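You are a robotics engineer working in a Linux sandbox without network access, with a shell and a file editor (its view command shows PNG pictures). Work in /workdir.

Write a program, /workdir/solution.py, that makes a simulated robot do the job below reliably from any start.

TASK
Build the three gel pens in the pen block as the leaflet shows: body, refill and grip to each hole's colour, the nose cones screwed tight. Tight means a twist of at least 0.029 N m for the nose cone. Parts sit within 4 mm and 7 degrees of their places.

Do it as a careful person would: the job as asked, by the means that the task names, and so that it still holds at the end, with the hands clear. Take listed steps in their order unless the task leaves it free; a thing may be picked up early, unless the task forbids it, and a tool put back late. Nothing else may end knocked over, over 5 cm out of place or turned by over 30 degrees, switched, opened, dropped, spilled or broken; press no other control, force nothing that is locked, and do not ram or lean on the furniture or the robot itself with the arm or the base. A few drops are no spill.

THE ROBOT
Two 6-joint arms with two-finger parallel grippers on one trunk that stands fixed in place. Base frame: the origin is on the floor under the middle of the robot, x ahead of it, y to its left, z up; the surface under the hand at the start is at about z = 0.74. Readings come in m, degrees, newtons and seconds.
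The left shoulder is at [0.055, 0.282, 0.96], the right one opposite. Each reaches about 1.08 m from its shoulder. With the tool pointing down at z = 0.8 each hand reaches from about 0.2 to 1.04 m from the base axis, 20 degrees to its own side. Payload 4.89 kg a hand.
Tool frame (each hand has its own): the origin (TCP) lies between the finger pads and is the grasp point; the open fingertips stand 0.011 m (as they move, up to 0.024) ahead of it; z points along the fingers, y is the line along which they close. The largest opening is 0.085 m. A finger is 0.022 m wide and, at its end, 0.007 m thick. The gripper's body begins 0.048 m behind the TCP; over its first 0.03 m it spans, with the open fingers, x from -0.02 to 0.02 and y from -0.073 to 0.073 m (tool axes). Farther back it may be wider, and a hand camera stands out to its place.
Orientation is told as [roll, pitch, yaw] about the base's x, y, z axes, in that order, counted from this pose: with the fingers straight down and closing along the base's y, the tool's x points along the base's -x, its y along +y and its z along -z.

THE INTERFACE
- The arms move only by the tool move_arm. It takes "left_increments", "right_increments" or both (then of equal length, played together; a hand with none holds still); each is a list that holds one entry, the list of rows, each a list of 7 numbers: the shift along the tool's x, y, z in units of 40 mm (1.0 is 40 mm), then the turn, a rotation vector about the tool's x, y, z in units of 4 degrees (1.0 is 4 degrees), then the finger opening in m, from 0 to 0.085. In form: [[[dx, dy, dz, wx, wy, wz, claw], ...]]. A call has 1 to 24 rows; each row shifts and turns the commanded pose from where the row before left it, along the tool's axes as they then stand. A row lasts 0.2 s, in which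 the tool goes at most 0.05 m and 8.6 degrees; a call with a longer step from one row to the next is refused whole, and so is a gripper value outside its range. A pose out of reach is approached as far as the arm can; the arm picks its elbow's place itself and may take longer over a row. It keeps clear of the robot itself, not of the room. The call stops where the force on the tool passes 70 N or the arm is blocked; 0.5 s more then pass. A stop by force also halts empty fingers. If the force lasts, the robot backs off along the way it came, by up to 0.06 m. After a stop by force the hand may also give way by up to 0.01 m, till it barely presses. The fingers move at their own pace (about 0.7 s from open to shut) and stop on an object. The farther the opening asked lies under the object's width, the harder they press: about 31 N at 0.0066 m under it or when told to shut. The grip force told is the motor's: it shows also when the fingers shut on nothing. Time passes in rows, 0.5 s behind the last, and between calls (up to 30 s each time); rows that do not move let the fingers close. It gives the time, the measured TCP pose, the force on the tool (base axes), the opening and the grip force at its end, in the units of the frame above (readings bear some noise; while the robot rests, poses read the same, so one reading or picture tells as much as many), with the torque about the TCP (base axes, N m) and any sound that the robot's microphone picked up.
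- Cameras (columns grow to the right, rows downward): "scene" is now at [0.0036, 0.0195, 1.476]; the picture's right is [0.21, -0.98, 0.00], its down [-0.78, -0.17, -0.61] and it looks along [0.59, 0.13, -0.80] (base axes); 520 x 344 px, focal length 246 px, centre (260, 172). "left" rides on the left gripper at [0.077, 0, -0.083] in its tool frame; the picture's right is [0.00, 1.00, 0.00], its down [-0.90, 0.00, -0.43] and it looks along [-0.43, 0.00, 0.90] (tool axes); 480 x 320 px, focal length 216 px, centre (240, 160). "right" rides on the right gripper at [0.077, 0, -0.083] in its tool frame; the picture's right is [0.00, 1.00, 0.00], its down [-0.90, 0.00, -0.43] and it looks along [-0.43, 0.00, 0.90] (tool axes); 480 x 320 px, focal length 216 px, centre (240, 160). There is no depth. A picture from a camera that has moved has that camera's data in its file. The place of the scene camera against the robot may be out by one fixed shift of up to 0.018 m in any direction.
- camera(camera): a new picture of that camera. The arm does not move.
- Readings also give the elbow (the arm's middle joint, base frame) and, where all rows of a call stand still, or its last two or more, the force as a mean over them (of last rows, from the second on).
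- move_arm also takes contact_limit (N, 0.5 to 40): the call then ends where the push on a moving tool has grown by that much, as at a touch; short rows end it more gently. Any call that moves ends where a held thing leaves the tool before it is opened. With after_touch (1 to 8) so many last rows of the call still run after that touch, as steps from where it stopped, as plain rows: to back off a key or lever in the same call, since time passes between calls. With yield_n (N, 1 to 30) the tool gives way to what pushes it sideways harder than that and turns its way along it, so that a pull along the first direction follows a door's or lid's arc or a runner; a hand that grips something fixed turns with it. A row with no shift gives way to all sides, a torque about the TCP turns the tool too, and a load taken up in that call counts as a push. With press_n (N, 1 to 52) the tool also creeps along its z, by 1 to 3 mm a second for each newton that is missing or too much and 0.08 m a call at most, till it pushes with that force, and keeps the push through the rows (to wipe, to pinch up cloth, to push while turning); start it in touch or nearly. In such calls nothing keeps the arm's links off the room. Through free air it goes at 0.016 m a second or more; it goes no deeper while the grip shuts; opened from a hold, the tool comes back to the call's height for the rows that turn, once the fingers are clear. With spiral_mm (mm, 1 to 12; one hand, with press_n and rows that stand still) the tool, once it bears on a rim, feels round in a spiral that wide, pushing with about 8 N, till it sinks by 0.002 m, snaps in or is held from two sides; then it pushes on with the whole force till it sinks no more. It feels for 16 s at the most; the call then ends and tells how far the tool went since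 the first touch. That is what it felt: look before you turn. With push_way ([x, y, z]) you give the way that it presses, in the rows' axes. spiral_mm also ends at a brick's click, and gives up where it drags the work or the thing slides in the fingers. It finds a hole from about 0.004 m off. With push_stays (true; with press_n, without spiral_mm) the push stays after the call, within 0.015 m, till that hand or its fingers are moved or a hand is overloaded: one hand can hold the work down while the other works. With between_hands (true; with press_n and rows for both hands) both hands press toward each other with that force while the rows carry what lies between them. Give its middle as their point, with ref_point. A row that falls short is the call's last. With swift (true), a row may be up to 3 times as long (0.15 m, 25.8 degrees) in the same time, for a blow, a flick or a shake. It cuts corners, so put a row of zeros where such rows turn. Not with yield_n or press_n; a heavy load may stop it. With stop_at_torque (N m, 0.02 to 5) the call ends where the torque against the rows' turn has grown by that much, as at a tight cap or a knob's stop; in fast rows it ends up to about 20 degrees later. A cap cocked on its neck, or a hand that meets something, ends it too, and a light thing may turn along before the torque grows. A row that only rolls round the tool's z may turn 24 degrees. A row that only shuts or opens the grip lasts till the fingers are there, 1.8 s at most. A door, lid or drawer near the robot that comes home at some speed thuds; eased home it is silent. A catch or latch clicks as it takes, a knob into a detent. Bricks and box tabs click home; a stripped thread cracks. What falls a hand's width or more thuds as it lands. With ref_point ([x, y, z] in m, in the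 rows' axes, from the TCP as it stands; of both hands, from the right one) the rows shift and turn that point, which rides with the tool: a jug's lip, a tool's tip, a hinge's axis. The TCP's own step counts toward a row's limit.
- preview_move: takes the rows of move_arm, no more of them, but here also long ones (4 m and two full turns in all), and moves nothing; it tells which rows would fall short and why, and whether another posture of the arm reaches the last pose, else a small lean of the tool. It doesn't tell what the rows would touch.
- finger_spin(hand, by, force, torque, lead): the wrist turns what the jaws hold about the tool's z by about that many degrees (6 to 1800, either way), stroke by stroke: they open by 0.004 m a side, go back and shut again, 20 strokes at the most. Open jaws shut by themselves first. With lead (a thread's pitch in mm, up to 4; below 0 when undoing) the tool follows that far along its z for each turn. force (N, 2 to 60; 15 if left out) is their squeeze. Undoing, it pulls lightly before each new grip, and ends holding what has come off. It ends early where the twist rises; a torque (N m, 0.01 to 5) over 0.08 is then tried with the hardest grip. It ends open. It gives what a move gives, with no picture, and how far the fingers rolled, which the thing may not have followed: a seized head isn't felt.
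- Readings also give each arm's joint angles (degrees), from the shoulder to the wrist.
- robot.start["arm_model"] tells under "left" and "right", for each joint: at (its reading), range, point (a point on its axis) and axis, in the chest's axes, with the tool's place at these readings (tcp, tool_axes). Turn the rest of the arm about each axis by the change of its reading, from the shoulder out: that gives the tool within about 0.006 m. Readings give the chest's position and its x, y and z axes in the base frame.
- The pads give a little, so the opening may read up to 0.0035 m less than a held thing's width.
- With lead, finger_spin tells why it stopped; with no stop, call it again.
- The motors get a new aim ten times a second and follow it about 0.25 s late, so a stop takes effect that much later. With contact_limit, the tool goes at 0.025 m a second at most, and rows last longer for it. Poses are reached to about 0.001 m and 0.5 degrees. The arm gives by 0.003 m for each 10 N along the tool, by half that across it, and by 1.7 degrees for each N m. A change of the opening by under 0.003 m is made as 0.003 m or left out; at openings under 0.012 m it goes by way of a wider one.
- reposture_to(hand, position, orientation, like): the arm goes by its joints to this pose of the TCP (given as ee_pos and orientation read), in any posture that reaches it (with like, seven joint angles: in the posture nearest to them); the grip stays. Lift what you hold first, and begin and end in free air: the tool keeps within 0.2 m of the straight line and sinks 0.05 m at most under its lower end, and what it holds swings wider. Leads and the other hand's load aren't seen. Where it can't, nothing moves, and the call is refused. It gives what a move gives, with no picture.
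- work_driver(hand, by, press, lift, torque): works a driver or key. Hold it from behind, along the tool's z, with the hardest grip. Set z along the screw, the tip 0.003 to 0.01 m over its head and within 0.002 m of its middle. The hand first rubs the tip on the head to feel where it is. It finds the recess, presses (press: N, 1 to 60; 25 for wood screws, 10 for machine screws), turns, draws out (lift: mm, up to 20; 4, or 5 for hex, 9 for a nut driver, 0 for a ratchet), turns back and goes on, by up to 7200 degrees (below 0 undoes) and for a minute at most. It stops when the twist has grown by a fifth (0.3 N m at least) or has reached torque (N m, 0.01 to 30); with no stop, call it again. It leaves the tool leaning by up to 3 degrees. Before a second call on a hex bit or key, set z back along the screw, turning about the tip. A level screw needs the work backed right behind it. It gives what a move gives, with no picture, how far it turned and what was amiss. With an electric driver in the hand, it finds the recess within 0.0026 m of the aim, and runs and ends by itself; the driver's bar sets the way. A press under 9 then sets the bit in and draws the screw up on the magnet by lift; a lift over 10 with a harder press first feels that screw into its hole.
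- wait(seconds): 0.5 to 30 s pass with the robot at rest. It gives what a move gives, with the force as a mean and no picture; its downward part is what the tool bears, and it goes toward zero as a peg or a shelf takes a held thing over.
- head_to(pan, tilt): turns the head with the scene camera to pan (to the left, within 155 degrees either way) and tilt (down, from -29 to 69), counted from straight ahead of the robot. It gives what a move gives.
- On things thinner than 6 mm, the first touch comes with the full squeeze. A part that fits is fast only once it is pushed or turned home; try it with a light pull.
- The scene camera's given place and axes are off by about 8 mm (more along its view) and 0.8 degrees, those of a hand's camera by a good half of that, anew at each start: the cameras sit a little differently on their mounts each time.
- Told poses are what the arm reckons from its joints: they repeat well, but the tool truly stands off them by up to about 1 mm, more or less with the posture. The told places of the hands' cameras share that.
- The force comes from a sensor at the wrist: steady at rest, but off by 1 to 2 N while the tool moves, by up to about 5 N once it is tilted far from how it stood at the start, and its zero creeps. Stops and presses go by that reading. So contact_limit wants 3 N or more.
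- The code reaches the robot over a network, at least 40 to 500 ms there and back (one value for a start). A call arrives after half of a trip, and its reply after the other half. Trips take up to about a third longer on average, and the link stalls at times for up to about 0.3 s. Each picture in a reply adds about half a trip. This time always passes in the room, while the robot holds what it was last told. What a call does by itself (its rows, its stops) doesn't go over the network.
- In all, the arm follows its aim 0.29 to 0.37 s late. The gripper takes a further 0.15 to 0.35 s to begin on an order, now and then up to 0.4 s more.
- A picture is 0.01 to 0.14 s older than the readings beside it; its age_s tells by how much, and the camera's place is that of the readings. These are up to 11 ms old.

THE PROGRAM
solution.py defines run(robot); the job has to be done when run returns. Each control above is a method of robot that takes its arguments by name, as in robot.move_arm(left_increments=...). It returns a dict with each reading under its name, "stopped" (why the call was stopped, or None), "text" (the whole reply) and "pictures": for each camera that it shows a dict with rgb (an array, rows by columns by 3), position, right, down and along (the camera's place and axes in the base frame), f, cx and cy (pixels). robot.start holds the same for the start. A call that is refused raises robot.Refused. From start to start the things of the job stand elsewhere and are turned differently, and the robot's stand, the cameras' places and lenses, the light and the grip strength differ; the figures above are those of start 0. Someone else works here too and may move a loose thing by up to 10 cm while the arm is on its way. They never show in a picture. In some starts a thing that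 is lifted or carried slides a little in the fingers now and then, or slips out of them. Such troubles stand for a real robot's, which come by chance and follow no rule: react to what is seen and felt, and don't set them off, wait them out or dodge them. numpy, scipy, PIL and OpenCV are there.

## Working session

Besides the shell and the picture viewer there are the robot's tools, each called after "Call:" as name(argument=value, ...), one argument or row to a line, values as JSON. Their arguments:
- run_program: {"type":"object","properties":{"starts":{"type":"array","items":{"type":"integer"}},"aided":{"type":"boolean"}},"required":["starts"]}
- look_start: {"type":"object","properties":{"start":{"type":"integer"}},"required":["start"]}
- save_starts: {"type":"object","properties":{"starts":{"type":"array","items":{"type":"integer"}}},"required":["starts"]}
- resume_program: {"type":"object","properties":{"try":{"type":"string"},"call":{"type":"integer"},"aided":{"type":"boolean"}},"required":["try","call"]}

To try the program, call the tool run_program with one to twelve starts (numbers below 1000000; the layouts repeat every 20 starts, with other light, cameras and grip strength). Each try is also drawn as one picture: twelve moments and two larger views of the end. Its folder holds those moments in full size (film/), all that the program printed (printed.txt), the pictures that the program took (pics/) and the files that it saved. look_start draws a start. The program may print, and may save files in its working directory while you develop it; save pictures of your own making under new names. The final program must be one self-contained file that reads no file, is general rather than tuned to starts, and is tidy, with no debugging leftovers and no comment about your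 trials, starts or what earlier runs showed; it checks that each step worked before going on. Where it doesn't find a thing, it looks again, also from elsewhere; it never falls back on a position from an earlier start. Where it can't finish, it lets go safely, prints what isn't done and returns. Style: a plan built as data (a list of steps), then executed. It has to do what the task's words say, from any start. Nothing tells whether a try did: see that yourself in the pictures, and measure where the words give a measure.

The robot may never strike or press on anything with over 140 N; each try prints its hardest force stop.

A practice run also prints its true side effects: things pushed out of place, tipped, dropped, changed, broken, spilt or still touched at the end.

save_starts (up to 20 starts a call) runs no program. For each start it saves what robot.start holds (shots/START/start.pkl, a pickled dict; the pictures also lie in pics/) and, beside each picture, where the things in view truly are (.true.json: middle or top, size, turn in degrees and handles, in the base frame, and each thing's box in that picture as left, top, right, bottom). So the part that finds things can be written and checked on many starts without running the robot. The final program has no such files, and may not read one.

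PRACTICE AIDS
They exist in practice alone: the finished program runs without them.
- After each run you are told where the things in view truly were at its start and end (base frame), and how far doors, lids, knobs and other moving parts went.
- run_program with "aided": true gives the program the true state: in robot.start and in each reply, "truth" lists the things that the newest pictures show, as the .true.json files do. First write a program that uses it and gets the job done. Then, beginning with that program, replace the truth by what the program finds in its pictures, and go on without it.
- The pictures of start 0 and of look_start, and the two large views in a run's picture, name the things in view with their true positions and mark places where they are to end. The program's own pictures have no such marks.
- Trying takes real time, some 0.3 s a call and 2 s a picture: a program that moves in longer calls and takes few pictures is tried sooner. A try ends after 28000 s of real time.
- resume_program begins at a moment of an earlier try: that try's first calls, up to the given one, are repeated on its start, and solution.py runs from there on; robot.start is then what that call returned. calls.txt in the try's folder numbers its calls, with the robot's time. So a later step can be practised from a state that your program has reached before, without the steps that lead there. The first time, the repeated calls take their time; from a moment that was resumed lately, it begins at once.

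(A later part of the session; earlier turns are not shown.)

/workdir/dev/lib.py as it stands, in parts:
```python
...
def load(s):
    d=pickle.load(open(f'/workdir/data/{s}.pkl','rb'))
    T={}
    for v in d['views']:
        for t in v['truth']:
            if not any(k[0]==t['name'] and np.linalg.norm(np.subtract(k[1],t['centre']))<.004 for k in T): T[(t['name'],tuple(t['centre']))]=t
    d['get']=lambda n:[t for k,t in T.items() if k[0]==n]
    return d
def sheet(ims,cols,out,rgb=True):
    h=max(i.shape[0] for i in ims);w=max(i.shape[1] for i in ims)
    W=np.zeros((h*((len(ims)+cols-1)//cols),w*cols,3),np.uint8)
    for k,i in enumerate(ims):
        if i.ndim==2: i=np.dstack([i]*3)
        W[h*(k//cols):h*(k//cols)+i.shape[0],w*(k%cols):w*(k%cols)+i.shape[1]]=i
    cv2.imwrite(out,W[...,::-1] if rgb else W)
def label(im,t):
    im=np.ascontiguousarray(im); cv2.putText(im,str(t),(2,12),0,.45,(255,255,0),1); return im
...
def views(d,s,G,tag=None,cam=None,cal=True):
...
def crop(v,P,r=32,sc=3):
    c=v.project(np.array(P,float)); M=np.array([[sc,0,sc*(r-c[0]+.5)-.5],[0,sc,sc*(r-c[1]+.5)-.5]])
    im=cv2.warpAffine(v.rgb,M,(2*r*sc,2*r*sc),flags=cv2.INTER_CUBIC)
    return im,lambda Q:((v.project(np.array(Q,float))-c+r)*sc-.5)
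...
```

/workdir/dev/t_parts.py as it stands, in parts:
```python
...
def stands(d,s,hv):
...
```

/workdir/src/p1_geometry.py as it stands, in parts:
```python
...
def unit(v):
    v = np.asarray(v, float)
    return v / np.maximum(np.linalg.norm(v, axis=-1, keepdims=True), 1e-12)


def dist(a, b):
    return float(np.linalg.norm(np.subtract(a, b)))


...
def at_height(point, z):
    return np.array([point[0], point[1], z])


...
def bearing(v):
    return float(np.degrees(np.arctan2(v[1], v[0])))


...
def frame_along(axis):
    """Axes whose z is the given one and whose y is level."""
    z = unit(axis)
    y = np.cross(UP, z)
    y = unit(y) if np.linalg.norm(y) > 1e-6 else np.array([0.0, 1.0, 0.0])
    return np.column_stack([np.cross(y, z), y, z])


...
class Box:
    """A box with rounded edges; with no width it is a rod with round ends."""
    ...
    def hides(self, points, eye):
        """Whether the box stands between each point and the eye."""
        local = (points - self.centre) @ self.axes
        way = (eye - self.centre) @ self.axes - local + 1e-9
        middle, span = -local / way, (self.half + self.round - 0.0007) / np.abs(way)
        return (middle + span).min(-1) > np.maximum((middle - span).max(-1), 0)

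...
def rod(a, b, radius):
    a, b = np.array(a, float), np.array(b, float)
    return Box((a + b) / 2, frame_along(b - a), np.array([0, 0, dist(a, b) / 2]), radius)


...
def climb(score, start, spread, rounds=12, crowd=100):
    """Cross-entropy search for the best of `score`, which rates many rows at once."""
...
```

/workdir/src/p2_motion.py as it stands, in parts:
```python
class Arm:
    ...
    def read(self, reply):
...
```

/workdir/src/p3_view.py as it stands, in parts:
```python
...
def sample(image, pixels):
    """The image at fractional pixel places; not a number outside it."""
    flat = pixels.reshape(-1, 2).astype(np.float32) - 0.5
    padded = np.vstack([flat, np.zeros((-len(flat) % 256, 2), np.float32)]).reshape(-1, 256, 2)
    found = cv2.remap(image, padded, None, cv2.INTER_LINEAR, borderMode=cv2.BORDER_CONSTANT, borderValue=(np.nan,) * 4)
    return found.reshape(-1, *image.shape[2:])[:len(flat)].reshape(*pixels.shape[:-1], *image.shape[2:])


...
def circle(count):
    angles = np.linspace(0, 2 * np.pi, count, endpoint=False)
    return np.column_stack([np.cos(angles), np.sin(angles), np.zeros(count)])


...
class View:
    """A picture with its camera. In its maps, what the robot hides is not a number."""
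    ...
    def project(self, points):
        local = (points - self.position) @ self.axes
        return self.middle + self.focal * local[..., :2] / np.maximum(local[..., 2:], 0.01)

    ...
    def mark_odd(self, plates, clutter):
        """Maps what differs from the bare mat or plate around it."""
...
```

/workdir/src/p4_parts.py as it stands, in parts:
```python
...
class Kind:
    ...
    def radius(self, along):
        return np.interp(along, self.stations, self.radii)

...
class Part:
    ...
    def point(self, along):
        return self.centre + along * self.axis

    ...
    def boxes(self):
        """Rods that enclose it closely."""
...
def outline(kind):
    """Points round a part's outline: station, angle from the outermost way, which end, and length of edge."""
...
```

View /workdir/view/a.png

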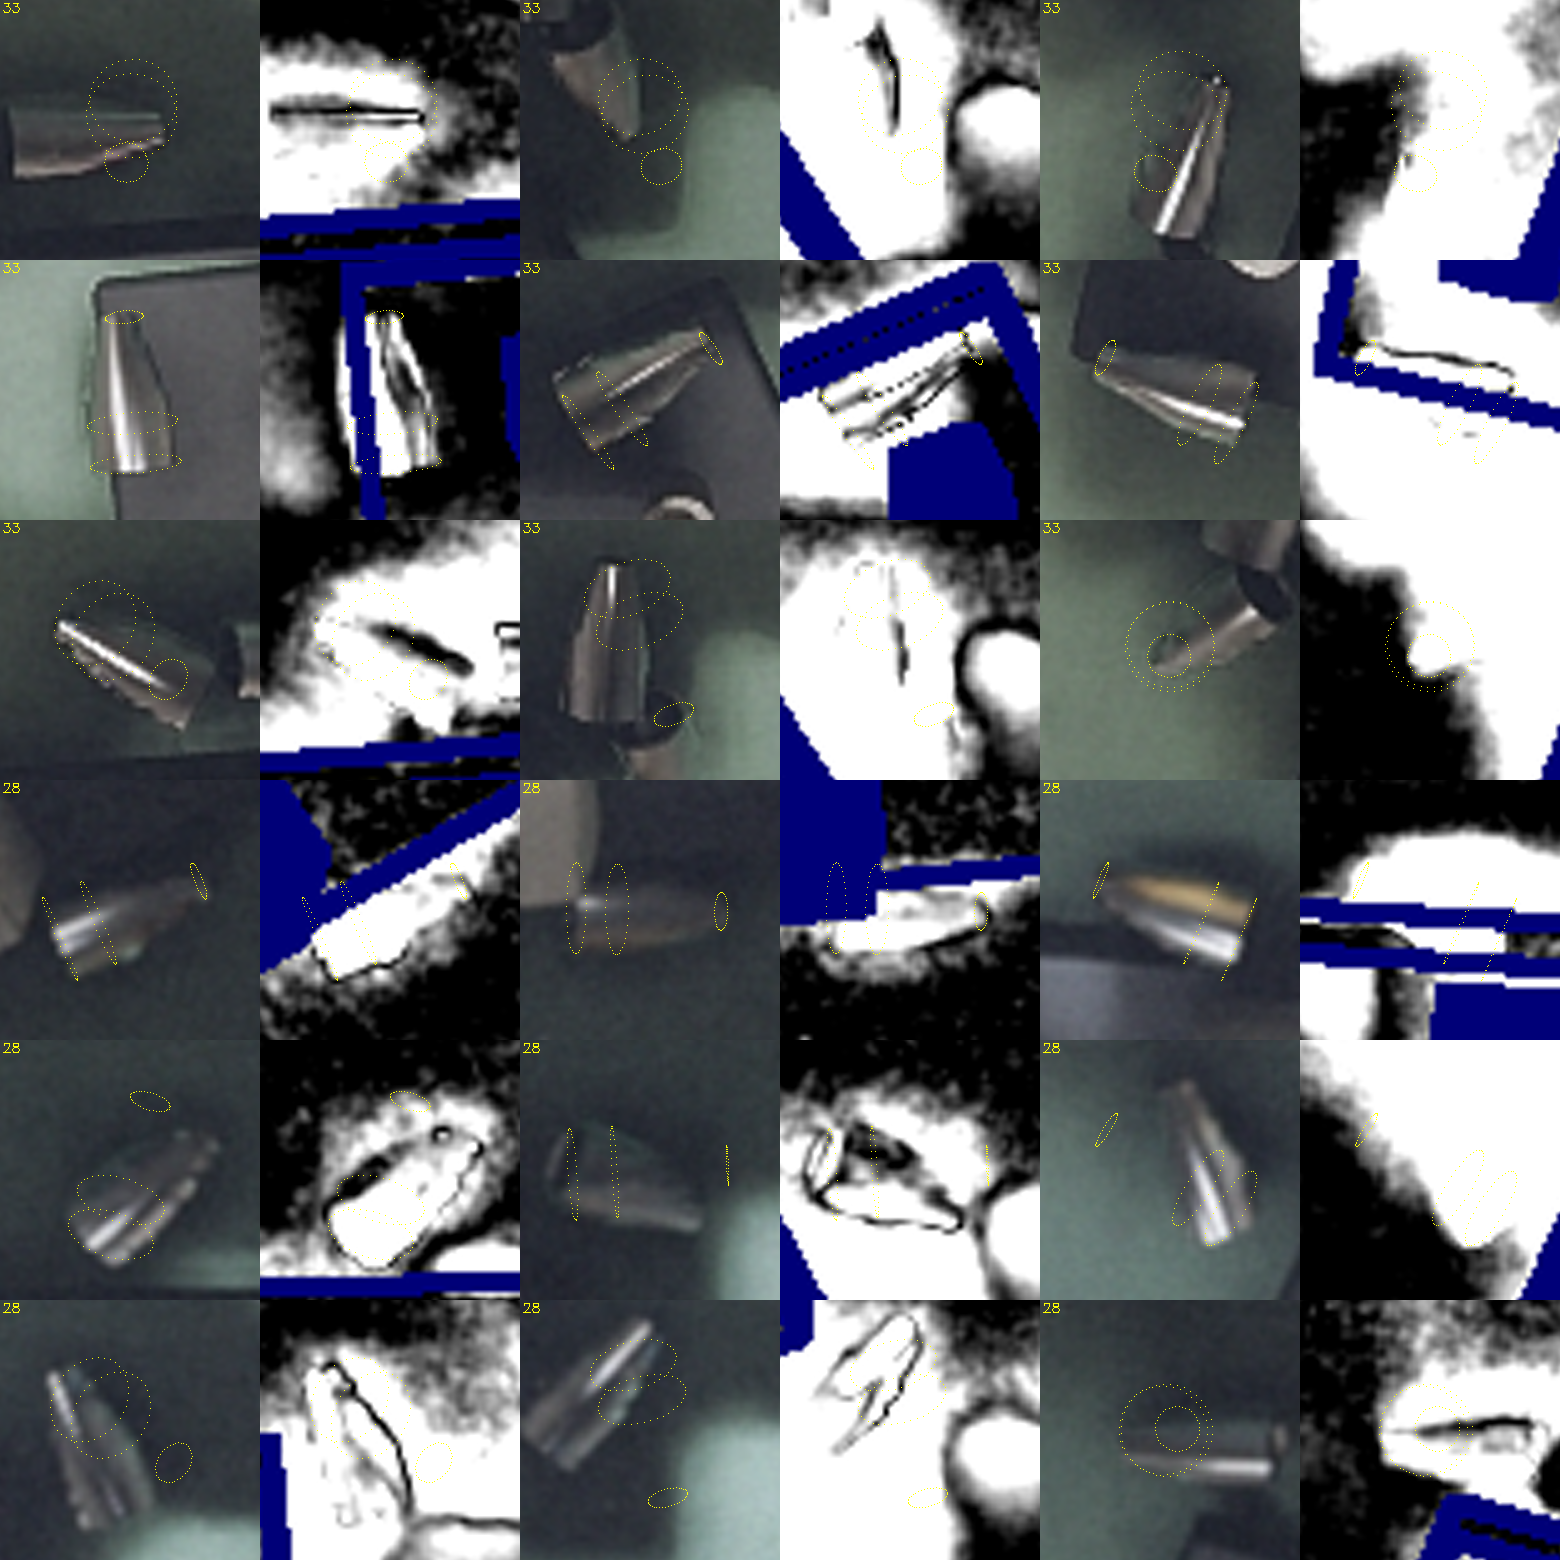

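```bash
cd /workdir; cat > dev/t_cone.py <<'E'
import sys; sys.path.insert(0,'dev')
from t_parts import *
import os
def prep(s):
    f=f'/tmp/cone{s}.pkl'
    if os.path.exists(f): return pickle.load(open(f,'rb'))
    d=load(s); hv=views(d,s,G); S=stands(d,s,hv)
    plates=[S[Board].boxes()[0],S[Rest].boxes()[0]]; blockers=[plates[0],S[Board].boxes()[1],S[Block].boxes()[0]]
    clutter=S[Board].boxes()[1:]+S[Block].boxes()+S[Leaflet].boxes()+[rod(at_height(t['centre'],.78),at_height(t['centre'],.864),.004) for t in d['get']('gel refill')]
    out=[]
    for v in hv:
        if v.tag=='board' or v.tag.startswith('nose'):
            v.mark_odd(plates,clutter); v.maps['odd']=np.where(cv2.dilate(np.uint8(v.maps['vivid']>.6),np.ones((5,5)))>0,np.nan,v.maps['odd']).astype(np.float32)
    for t in d['get']('nose cone'):
        vs=[]
        for v in hv:
            if v.tag=='board' or v.tag.endswith(str(t['centre'])):
                c=np.int32(v.project(np.array(t['centre'])))
                if not(0<c[0]<480 and 0<c[1]<320): continue
                x0,y0=max(c[0]-45,0),max(c[1]-45,0); sl=np.s_[y0:c[1]+45,x0:c[0]+45]
                vs.append(dict(tag=v.tag,position=v.position,axes=v.axes,focal=v.focal,middle=v.middle-[x0,y0],rgb=v.rgb[sl].copy(),tint=v.tint[sl].copy(),maps={k:v.maps[k][sl].copy() for k in('odd','tone','light')}))
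        out.append((t,vs,[vars(b) for b in plates],[vars(b) for b in blockers]))
    pickle.dump(out,open(f,'wb')); return out
def cases(ss):
    for s in ss:
        for t,vs,pl,bl in prep(s):
            V=[]
            for x in vs:
                v=View.__new__(View); v.__dict__.update(x); v.maps['bare']=v.maps['tone']+0*v.maps['odd'][...,None]; V.append(v)
            yield s,t,V,[Box(**b) for b in pl],[Box(**b) for b in bl]
if __name__=='__main__':
    ims=[]
    for s,t,V,pl,bl in cases(range(20,40)):
        V=[v for v in V if v.tag=='board']
        if s in(21,26,28,34) : ims+=[label(crop(v,t['centre'],r=18,sc=4)[0],f"{s} {i}") for i,v in enumerate(V)]+[np.zeros((8,8,3),np.uint8)]*(7-len(V))
    sheet(ims[:77],7,'view/a.png')
E
python dev/t_cone.py
```

```text
(no output)
```

View /workdir/view/a.png

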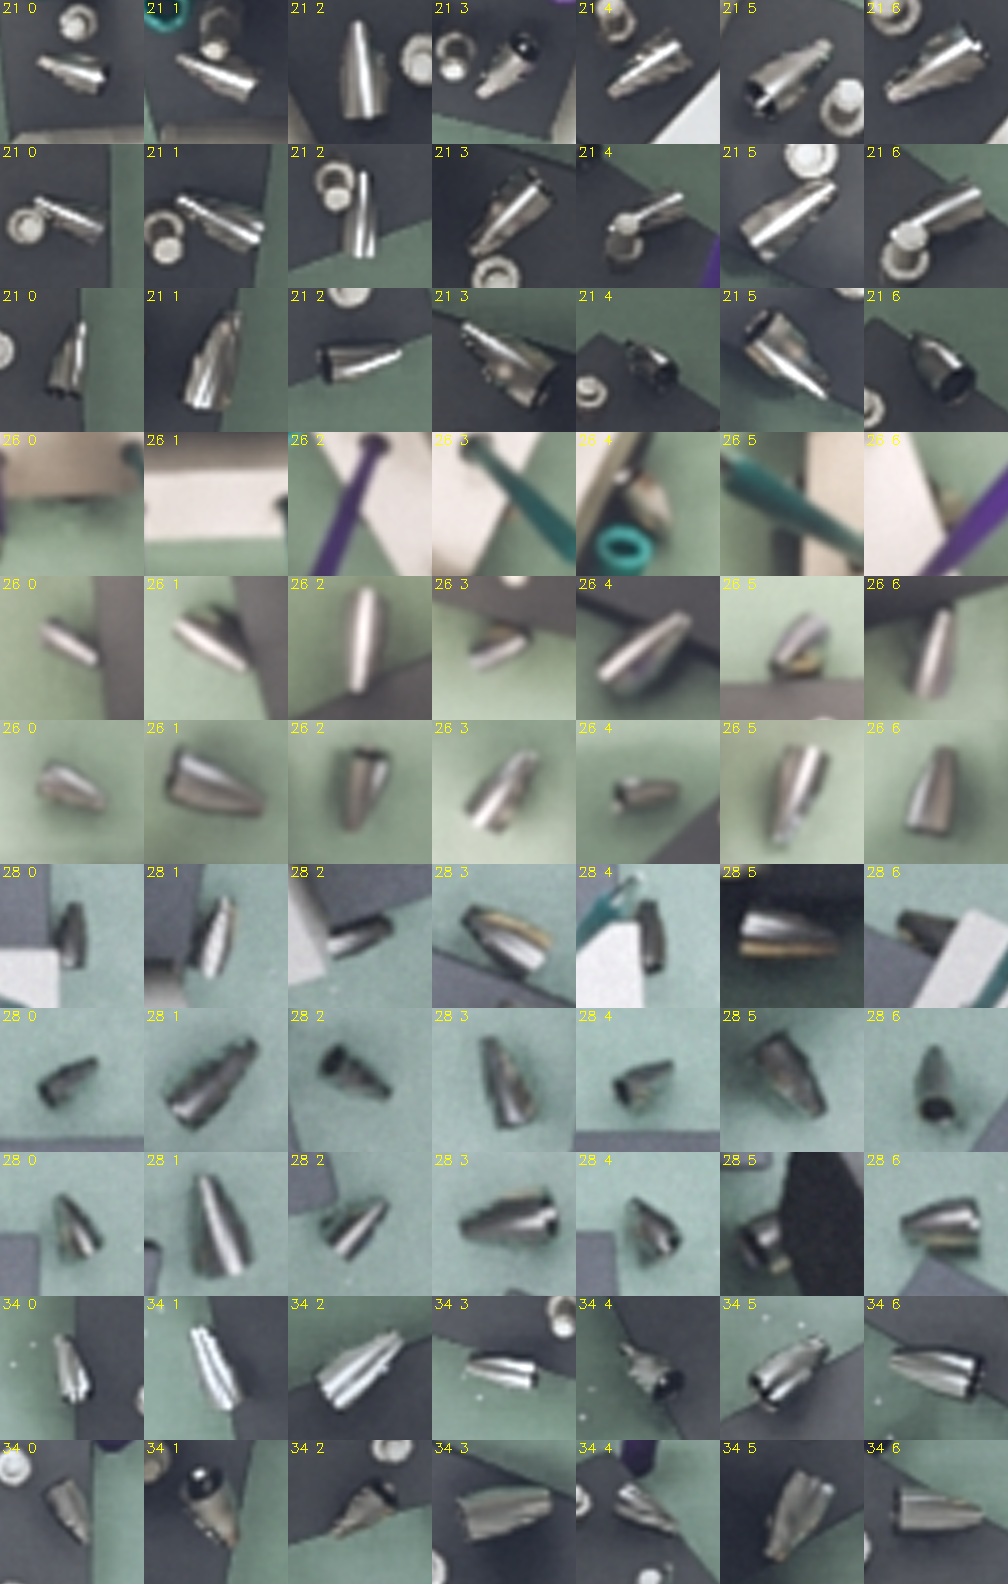

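```bash
cd /workdir; cat > dev/t_cone2.py <<'E'
import sys; sys.path.insert(0,'dev')
from t_cone import *
def make(mode,shrink=0.,tip=.0028,k=3,wodd=1.,wedge=.6,wprof=0.,up=0.):
    kind=replace(CONE,radii=(.00645-shrink,.00645-shrink,tip))
    station, angle, end, length = (c[:, None] for c in outline(kind)); radius=kind.radius(station)
    def like(views,poses,margin,blockers):
        centre, axis = poses[:, None, :3], unit(poses[:, None, 3:]); spine = centre + station * axis
        total, count = np.zeros(len(poses)), np.full(len(poses), 0.5)
        for view in views:
            ray = unit(centre - view.position); slant = (ray * axis).sum(-1, keepdims=True)
            side, onward = unit(np.cross(axis, ray)), unit(axis - slant * ray)
            radial = np.cos(angle) * end * -np.sign(slant) * unit(ray - slant * axis) + np.sin(angle) * side
            normal = np.cos(angle) * end * onward + np.sin(angle) * side * np.where(end, np.abs(slant), 1)
            weight = (length * np.where(end, np.linalg.norm(normal, axis=-1, keepdims=True), np.sqrt(1 - slant ** 2)))[..., 0]
            points = spine + radius * radial; edge = view.project(points)
            out = view.project(points + 0.001 * unit(normal)) - edge
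            step = unit(out) * np.maximum(np.linalg.norm(out, axis=-1, keepdims=True) * margin * 1000, 1.2)
            core = view.project(spine + 0.4 * radius * radial - end * 0.003 * axis)
            inner, outer, middle, around = sample(view.maps['odd'], np.stack([edge - step, edge + step, core, edge + step + 2 * out]))
            T=sample(view.maps['tone'], np.stack([core,edge - step, edge + step,edge+3*step,edge+5*step]))
            change=np.linalg.norm(T[1]-T[2],axis=-1)
            d_in=np.linalg.norm(T[1]-2*T[2]+T[3],axis=-1); d_out=np.linalg.norm(T[2]-2*T[3]+T[4],axis=-1)
            d_core=np.linalg.norm(T[0]-T[2],axis=-1)
            shown=~np.isnan(inner+outer)
            for box in blockers: shown &= ~box.hides(points, view.position)
            match=wedge*np.tanh(k*change)+wodd*(inner - outer + 0.5 * (middle - np.nan_to_num(around)))
            if mode==1: match+=wprof*(np.tanh(k*d_in)-np.tanh(k*d_out)*~np.isnan(around))
            if mode==2: match+=wprof*(np.tanh(k*np.maximum(change,d_core))-np.tanh(k*np.linalg.norm(T[2]-T[3],axis=-1)*1.5)*~np.isnan(around))
            weight = weight / weight.sum(1, keepdims=True) * shown * ~np.isnan(match)
            total += (weight * np.nan_to_num(match)).sum(1); count += 0.3 * (weight.sum(1) > 0.05) + 0.7 * weight.sum(1)
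        return total / count
    return like
def flat(x,z): return np.column_stack([x[:,:2],np.full(len(x),z),np.cos(x[:,2])*.974,np.sin(x[:,2])*.974,np.full(len(x),-.225)])
def run(like,C,sel):
    R=[]
    for s,t,V,pl,bl in C:
        if abs(t['tilt']-103)>2: continue
        V=sel(V); c=np.array(t['centre']); z=round(c[2]-.005,2)+.0052
        if not V: continue
        X=np.array([[c[0]+i*.003+.001,c[1]+j*.003+.001,h] for i in range(-2,3) for j in range(-2,3) for h in np.arange(12)*np.pi/6])
        sc=like(V,flat(X,z),.002,bl); b=X[np.argmax(sc)]; fits=[]
        for fl in (0,np.pi):
            x=b+[0,0,fl]
            for m,sp in ((.002,1),(.0009,.4)): x,f=climb(lambda X:like(V,flat(X,z),m,bl),x,np.array([.002,.002,.2])*sp,rounds=4,crowd=42)
            fits.append((f,x))
        h=np.radians(t['yaw']-90); fits.sort(key=lambda a:-np.cos(a[1][2]-h)); f,x=fits[0]
        e=(x[:2]-c[:2])*1000; R.append([e@[np.cos(h),np.sin(h)],e@[-np.sin(h),np.cos(h)],(np.degrees(x[2]-h)+180)%360-180,(f-fits[1][0])/f,f,s])
    return np.array(R)
def rep(name,R):
    np.set_printoptions(precision=2,suppress=True,linewidth=200)
    print(name,len(R),'med',np.median(R[:,:3],0),'p50',np.median(abs(R[:,:3]),0),'p90',np.percentile(abs(R[:,:3]),90,axis=0),'max',abs(R[:,:3]).max(0),'flip',np.sort(R[:,3])[:5],np.median(R[:,3]).round(2),flush=True)
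if __name__=='__main__':
    C=list(cases(range(20,40)))
    mid=lambda V:[v for v in V if v.tag=='board']; close=lambda V:[v for v in V if v.tag!='board']
    for a in sys.argv[1:]:
        like=eval(f'make({a})'); rep(a+' mid',run(like,C,mid)); rep(a+' close',run(like,C,close))
E
export OMP_NUM_THREADS=1; time (python dev/t_cone2.py "0" "0,wodd=0,k=5" "1,wodd=0,wedge=0,wprof=1,k=6" > /tmp/a.txt 2>&1 & python dev/t_cone2.py "2,wodd=0,wedge=0,wprof=1,k=5" "0,shrink=.0004,tip=.0022" "2,wodd=.4,wedge=.3,wprof=1,k=6,shrink=.0003,tip=.0024" > /tmp/b.txt 2>&1; wait); cat /tmp/a.txt /tmp/b.txt
```

```text
0 mid 54 med [ 0.49 -0.12 -0.24] p50 [0.67 0.67 5.14] p90 [ 1.84  2.22 35.13] max [ 3.05  2.87 69.  ] flip [-0.37 -0.28 -0.27 -0.27 -0.26] 0.1
0 close 51 med [ 0.09 -0.27  0.9 ] p50 [0.92 1.07 9.01] p90 [ 3.5   4.99 36.44] max [ 8.65  9.29 67.58] flip [-0.52 -0.32 -0.3  -0.28 -0.26] 0.1
0,wodd=0,k=5 mid 54 med [ 0.62 -0.02 -0.28] p50 [0.75 0.55 6.29] p90 [ 1.96  2.43 33.94] max [ 2.99  4.49 57.57] flip [-0.22 -0.2  -0.19 -0.18 -0.15] 0.04
0,wodd=0,k=5 close 51 med [0.15 0.04 0.99] p50 [0.88 0.54 3.62] p90 [ 2.09  2.33 36.67] max [ 7.87  5.43 57.95] flip [-0.42 -0.38 -0.3  -0.29 -0.28] 0.13
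1,wodd=0,wedge=0,wprof=1,k=6 mid 54 med [ 0.28 -0.06  0.09] p50 [0.72 0.44 5.68] p90 [ 1.89  2.33 34.39] max [ 3.38  6.76 67.05] flip [-0.76 -0.62 -0.61 -0.57 -0.57] 0.22
1,wodd=0,wedge=0,wprof=1,k=6 close 51 med [ 0.69 -0.03  1.17] p50 [1.02 0.57 4.49] p90 [ 2.61  1.64 36.97] max [ 4.52  4.31 59.55] flip [-1.2  -1.08 -1.08 -0.91 -0.79] 0.32
2,wodd=0,wedge=0,wprof=1,k=5 mid 54 med [-0.02 -0.04  1.16] p50 [0.85 0.9  9.16] p90 [ 2.96  2.93 40.14] max [ 7.61  6.41 92.92] flip [-0.53 -0.48 -0.35 -0.35 -0.26] 0.08
2,wodd=0,wedge=0,wprof=1,k=5 close 51 med [ 0.14 -0.   -1.51] p50 [ 1.47  0.79 10.1 ] p90 [ 3.25  3.29 38.69] max [ 4.78  6.25 56.99] flip [-0.64 -0.5  -0.47 -0.47 -0.42] 0.1
0,shrink=.0004,tip=.0022 mid 54 med [ 0.41 -0.   -0.7 ] p50 [0.7  0.67 5.99] p90 [ 1.73  2.14 35.09] max [ 3.46  3.73 67.16] flip [-0.37 -0.28 -0.27 -0.26 -0.25] 0.12
0,shrink=.0004,tip=.0022 close 51 med [0.4  0.05 1.29] p50 [ 0.88  1.01 13.97] p90 [ 2.38  4.19 38.62] max [ 8.97  9.2  68.39] flip [-0.45 -0.41 -0.41 -0.38 -0.31] 0.12
2,wodd=.4,wedge=.3,wprof=1,k=6,shrink=.0003,tip=.0024 mid 54 med [ 0.07 -0.03 -0.5 ] p50 [0.76 0.76 6.7 ] p90 [ 2.34  2.41 37.35] max [ 7.35  4.3  75.12] flip [-0.41 -0.37 -0.37 -0.37 -0.3 ] 0.1
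2,wodd=.4,wedge=.3,wprof=1,k=6,shrink=.0003,tip=.0024 close 51 med [ 0.35  0.08 -1.11] p50 [1.03 0.87 9.15] p90 [ 2.78  3.56 40.25] max [ 8.18  6.8  71.47] flip [-0.38 -0.35 -0.35 -0.27 -0.21] 0.1
real	1m4.374s
user	2m3.189s
sys	0m2.069s
```

```bash
cd /workdir; cat > dev/t_cone3.py <<'E'
import sys; sys.path.insert(0,'dev')
from t_cone2 import *
like=make(1,wodd=.4,wedge=.4,wprof=1,k=6)
ims=[];L={}
for s,t,V,pl,bl in cases(range(20,40)):
    c=np.array(t['centre']); tl=np.radians(t['tilt']); h=np.radians(np.arange(0,360,2.))
    best=None
    for dx,dy in product((-.0007,0,.0007),repeat=2):
        P=np.column_stack([np.tile(c+[dx,dy,0],(len(h),1)),np.cos(h)*np.sin(tl),np.sin(h)*np.sin(tl),np.full(len(h),np.cos(tl))])
        sc=like(V,P,.001,bl)
        if best is None or sc.max()>best[0]: best=(sc.max(),P[sc.argmax()])
    p=Part(CONE,None,best[1][:3],best[1][3:]); L[(s,tuple(t['centre']))]=best[1]
    vs=sorted(V,key=lambda v:-like([v],best[1][None],.001,bl)[0]*np.linalg.norm(np.cross(unit(c-v.position),p.axis))**2)[:2]
    for v in vs:
        r=int(.017*216/dist(v.position,c)); im,Pj=crop(v,c,r=r,sc=5); f=frame_along(p.axis)
        for st in CONE.stations[::2]:
            for q in Pj(p.point(st)+circle(20)@f.T*CONE.radius(st)): cv2.circle(im,tuple(int(x) for x in q),1,(255,255,0),-1)
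        ims.append(label(cv2.resize(im,(130,130),interpolation=cv2.INTER_AREA),f"{s} {t['tilt']}"))
pickle.dump(L,open('data/cone_labels.pkl','wb'))
sheet(ims,12,'view/a.png')
E
python dev/t_cone3.py
```

```text
(no output)
```

View /workdir/view/a.png

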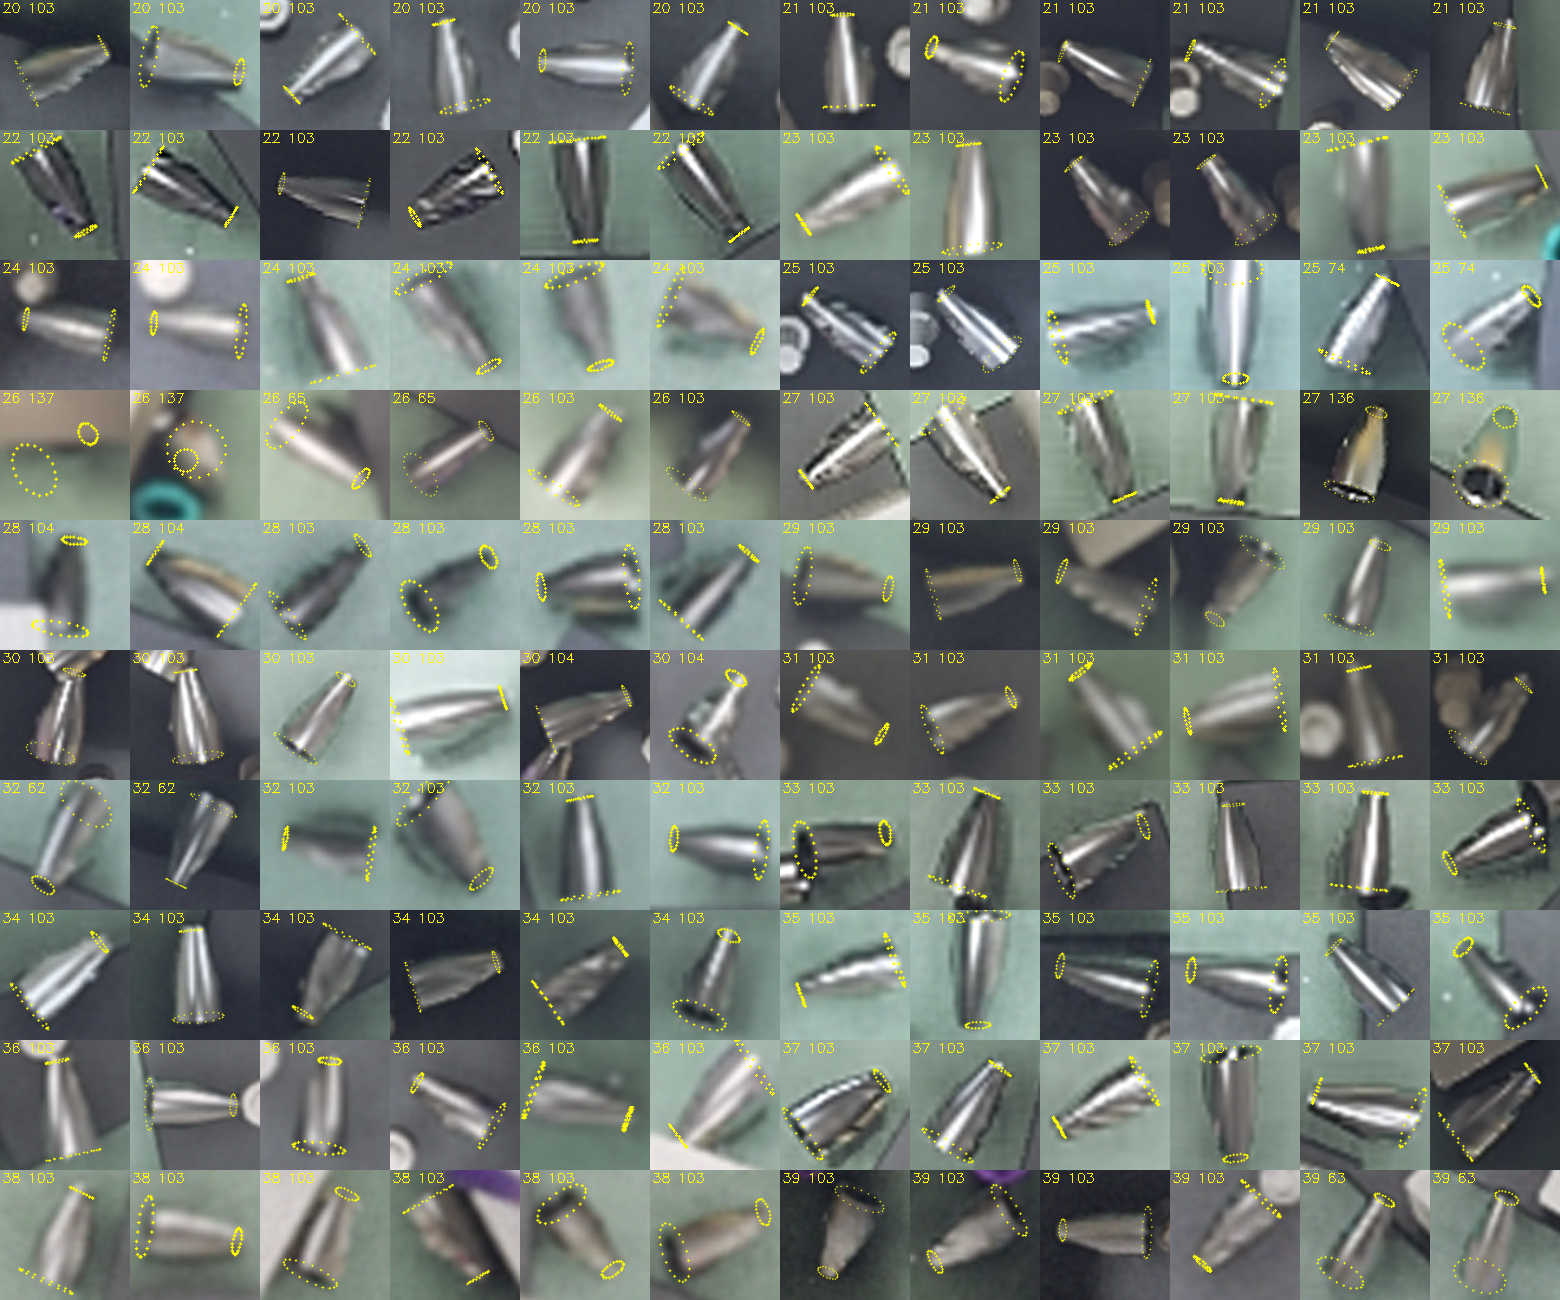

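```bash
cd /workdir; python - <<'E'
s=open('dev/t_cone2.py').read()
s=s.replace("h=np.radians(t['yaw']-90);","h=np.radians(bearing(LAB[(s,tuple(t['centre']))][3:]));").replace("def flat(","LAB=pickle.load(open('data/cone_labels.pkl','rb'))\ndef flat(")
s=s.replace("rep(a+' close',run(like,C,close))","rep(a+' close',run(like,C,close)); rep(a+' both',run(like,C,lambda V:mid(V)[:3]+close(V)))")
open('dev/t_cone2.py','w').write(s)
E
export OMP_NUM_THREADS=1; time (python dev/t_cone2.py "0" "0,wodd=0,k=5" "1,wodd=0,wedge=0,wprof=1,k=6" "1,wodd=0,wedge=0,wprof=1,k=10,shrink=.0003,tip=.0024" > /tmp/a.txt 2>&1 & python dev/t_cone2.py "1,wodd=.4,wedge=.4,wprof=1,k=6" "1,wodd=.3,wedge=0,wprof=1,k=6,shrink=.0003,tip=.0024" "1,wodd=.3,wedge=.4,wprof=1,k=3,shrink=.0003,tip=.0024" "1,wodd=0,wedge=.5,wprof=1,k=6,shrink=.0005,tip=.0024" > /tmp/b.txt 2>&1; wait); cat /tmp/a.txt /tmp/b.txt
```

```text
0 mid 54 med [-0.09 -0.03 -0.25] p50 [0.56 0.47 1.81] p90 [1.12 1.3  5.49] max [ 2.72  2.92 18.36] flip [-0.08 -0.03 -0.01  0.02  0.05] 0.14
0 close 51 med [0.01 0.05 0.37] p50 [0.54 0.9  5.36] p90 [ 2.95  4.37 24.3 ] max [10.37  8.28 37.59] flip [-0.17 -0.14 -0.12 -0.08 -0.07] 0.14
0 both 54 med [-0.16  0.04 -0.18] p50 [0.45 0.33 1.57] p90 [1.28 0.99 5.85] max [ 1.94  3.04 21.77] flip [0.03 0.04 0.05 0.05 0.06] 0.18
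0,wodd=0,k=5 mid 54 med [ 0.31 -0.12 -0.54] p50 [0.62 0.51 2.59] p90 [1.22 1.75 7.27] max [ 2.11  4.07 34.44] flip [-0.11 -0.09 -0.08 -0.07 -0.04] 0.08
0,wodd=0,k=5 close 51 med [-0.05  0.2   0.25] p50 [0.59 0.41 1.33] p90 [1.41 1.06 5.99] max [ 3.65  5.45 34.01] flip [-0.42 -0.02  0.03  0.06  0.07] 0.16
0,wodd=0,k=5 both 54 med [0.04 0.14 0.04] p50 [0.43 0.36 1.97] p90 [1.24 1.43 5.91] max [ 4.69  6.89 80.15] flip [-0.26 -0.03  0.04  0.05  0.05] 0.12
1,wodd=0,wedge=0,wprof=1,k=6 mid 54 med [ 0.15  0.02 -0.45] p50 [0.58 0.38 1.85] p90 [1.15 1.29 4.97] max [ 2.53  6.78 16.58] flip [-0.06  0.06  0.07  0.1   0.1 ] 0.29
1,wodd=0,wedge=0,wprof=1,k=6 close 51 med [0.3  0.03 0.54] p50 [0.78 0.46 1.57] p90 [1.98 1.14 4.49] max [ 3.3   4.27 25.9 ] flip [-0.33  0.03  0.15  0.17  0.23] 0.36
1,wodd=0,wedge=0,wprof=1,k=6 both 54 med [-0.16  0.05 -0.04] p50 [0.56 0.38 2.03] p90 [1.39 1.38 6.85] max [ 2.79  4.21 29.46] flip [-0.73  0.06  0.07  0.11  0.12] 0.34
1,wodd=0,wedge=0,wprof=1,k=10,shrink=.0003,tip=.0024 mid 54 med [-0.39  0.19 -0.03] p50 [0.81 0.69 2.55] p90 [1.62 1.77 6.63] max [ 2.73  6.78 82.22] flip [-0.08 -0.05 -0.04 -0.02  0.08] 0.29
1,wodd=0,wedge=0,wprof=1,k=10,shrink=.0003,tip=.0024 close 51 med [ 0.13  0.33 -0.34] p50 [1.11 0.9  2.87] p90 [ 2.19  1.84 10.33] max [ 3.6   3.58 86.56] flip [-0.45 -0.43 -0.29 -0.09 -0.05] 0.28
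1,wodd=0,wedge=0,wprof=1,k=10,shrink=.0003,tip=.0024 both 54 med [-0.4   0.1   0.23] p50 [0.98 0.8  3.41] p90 [1.76 1.87 8.13] max [ 2.48  8.26 71.52] flip [-0.25 -0.21 -0.04  0.01  0.02] 0.25
1,wodd=.4,wedge=.4,wprof=1,k=6 mid 54 med [ 0.07  0.07 -0.01] p50 [0.6  0.37 1.42] p90 [1.   1.13 4.65] max [ 1.63  4.24 13.92] flip [0.04 0.04 0.07 0.09 0.11] 0.2
1,wodd=.4,wedge=.4,wprof=1,k=6 close 51 med [0.05 0.21 0.27] p50 [0.5  0.52 1.62] p90 [1.41 1.07 4.16] max [ 2.24  4.14 26.59] flip [-0.12  0.08  0.12  0.13  0.14] 0.29
1,wodd=.4,wedge=.4,wprof=1,k=6 both 54 med [-0.19  0.07 -0.25] p50 [0.57 0.35 1.53] p90 [0.95 1.03 3.37] max [2.08 1.46 9.52] flip [0.06 0.07 0.12 0.13 0.13] 0.26
1,wodd=.3,wedge=0,wprof=1,k=6,shrink=.0003,tip=.0024 mid 54 med [-0.05  0.06 -0.72] p50 [0.59 0.51 1.88] p90 [1.31 1.22 5.31] max [ 2.73  1.88 11.24] flip [0.07 0.07 0.07 0.08 0.08] 0.26
1,wodd=.3,wedge=0,wprof=1,k=6,shrink=.0003,tip=.0024 close 51 med [-0.06  0.08 -0.56] p50 [0.93 0.45 2.32] p90 [1.98 1.51 8.34] max [ 3.05  3.42 22.68] flip [-0.17 -0.07  0.    0.12  0.13] 0.35
1,wodd=.3,wedge=0,wprof=1,k=6,shrink=.0003,tip=.0024 both 54 med [-0.15  0.06  0.2 ] p50 [0.7  0.53 2.11] p90 [1.64 1.48 5.14] max [2.88 1.99 9.57] flip [0.06 0.1  0.12 0.14 0.16] 0.28
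1,wodd=.3,wedge=.4,wprof=1,k=3,shrink=.0003,tip=.0024 mid 54 med [ 0.22  0.04 -0.02] p50 [0.55 0.42 2.05] p90 [1.02 1.43 4.7 ] max [ 2.    4.12 15.72] flip [0.02 0.08 0.09 0.1  0.11] 0.22
1,wodd=.3,wedge=.4,wprof=1,k=3,shrink=.0003,tip=.0024 close 51 med [0.25 0.11 0.09] p50 [0.83 0.45 2.13] p90 [2.08 1.29 5.14] max [ 2.81  3.52 22.84] flip [-0.02  0.09  0.11  0.17  0.19] 0.34
1,wodd=.3,wedge=.4,wprof=1,k=3,shrink=.0003,tip=.0024 both 54 med [-0.06  0.11 -0.09] p50 [0.55 0.38 2.08] p90 [1.39 1.21 4.82] max [2.65 1.6  9.58] flip [0.03 0.05 0.11 0.13 0.14] 0.26
1,wodd=0,wedge=.5,wprof=1,k=6,shrink=.0005,tip=.0024 mid 54 med [0.   0.05 0.35] p50 [0.71 0.63 2.4 ] p90 [1.43 1.6  6.83] max [ 2.33  3.93 16.  ] flip [-0.02  0.08  0.08  0.1   0.1 ] 0.2
1,wodd=0,wedge=.5,wprof=1,k=6,shrink=.0005,tip=.0024 close 51 med [ 0.67  0.14 -0.16] p50 [0.97 0.6  2.08] p90 [2.05 1.34 6.2 ] max [ 2.88  3.44 22.03] flip [-0.06  0.06  0.08  0.08  0.09] 0.25
1,wodd=0,wedge=.5,wprof=1,k=6,shrink=.0005,tip=.0024 both 54 med [-0.12  0.06 -0.16] p50 [0.87 0.58 2.08] p90 [1.6  1.5  5.45] max [2.91 2.09 9.6 ] flip [0.02 0.04 0.08 0.09 0.12] 0.21
real	2m2.962s
user	3m39.454s
sys	0m3.223s
```

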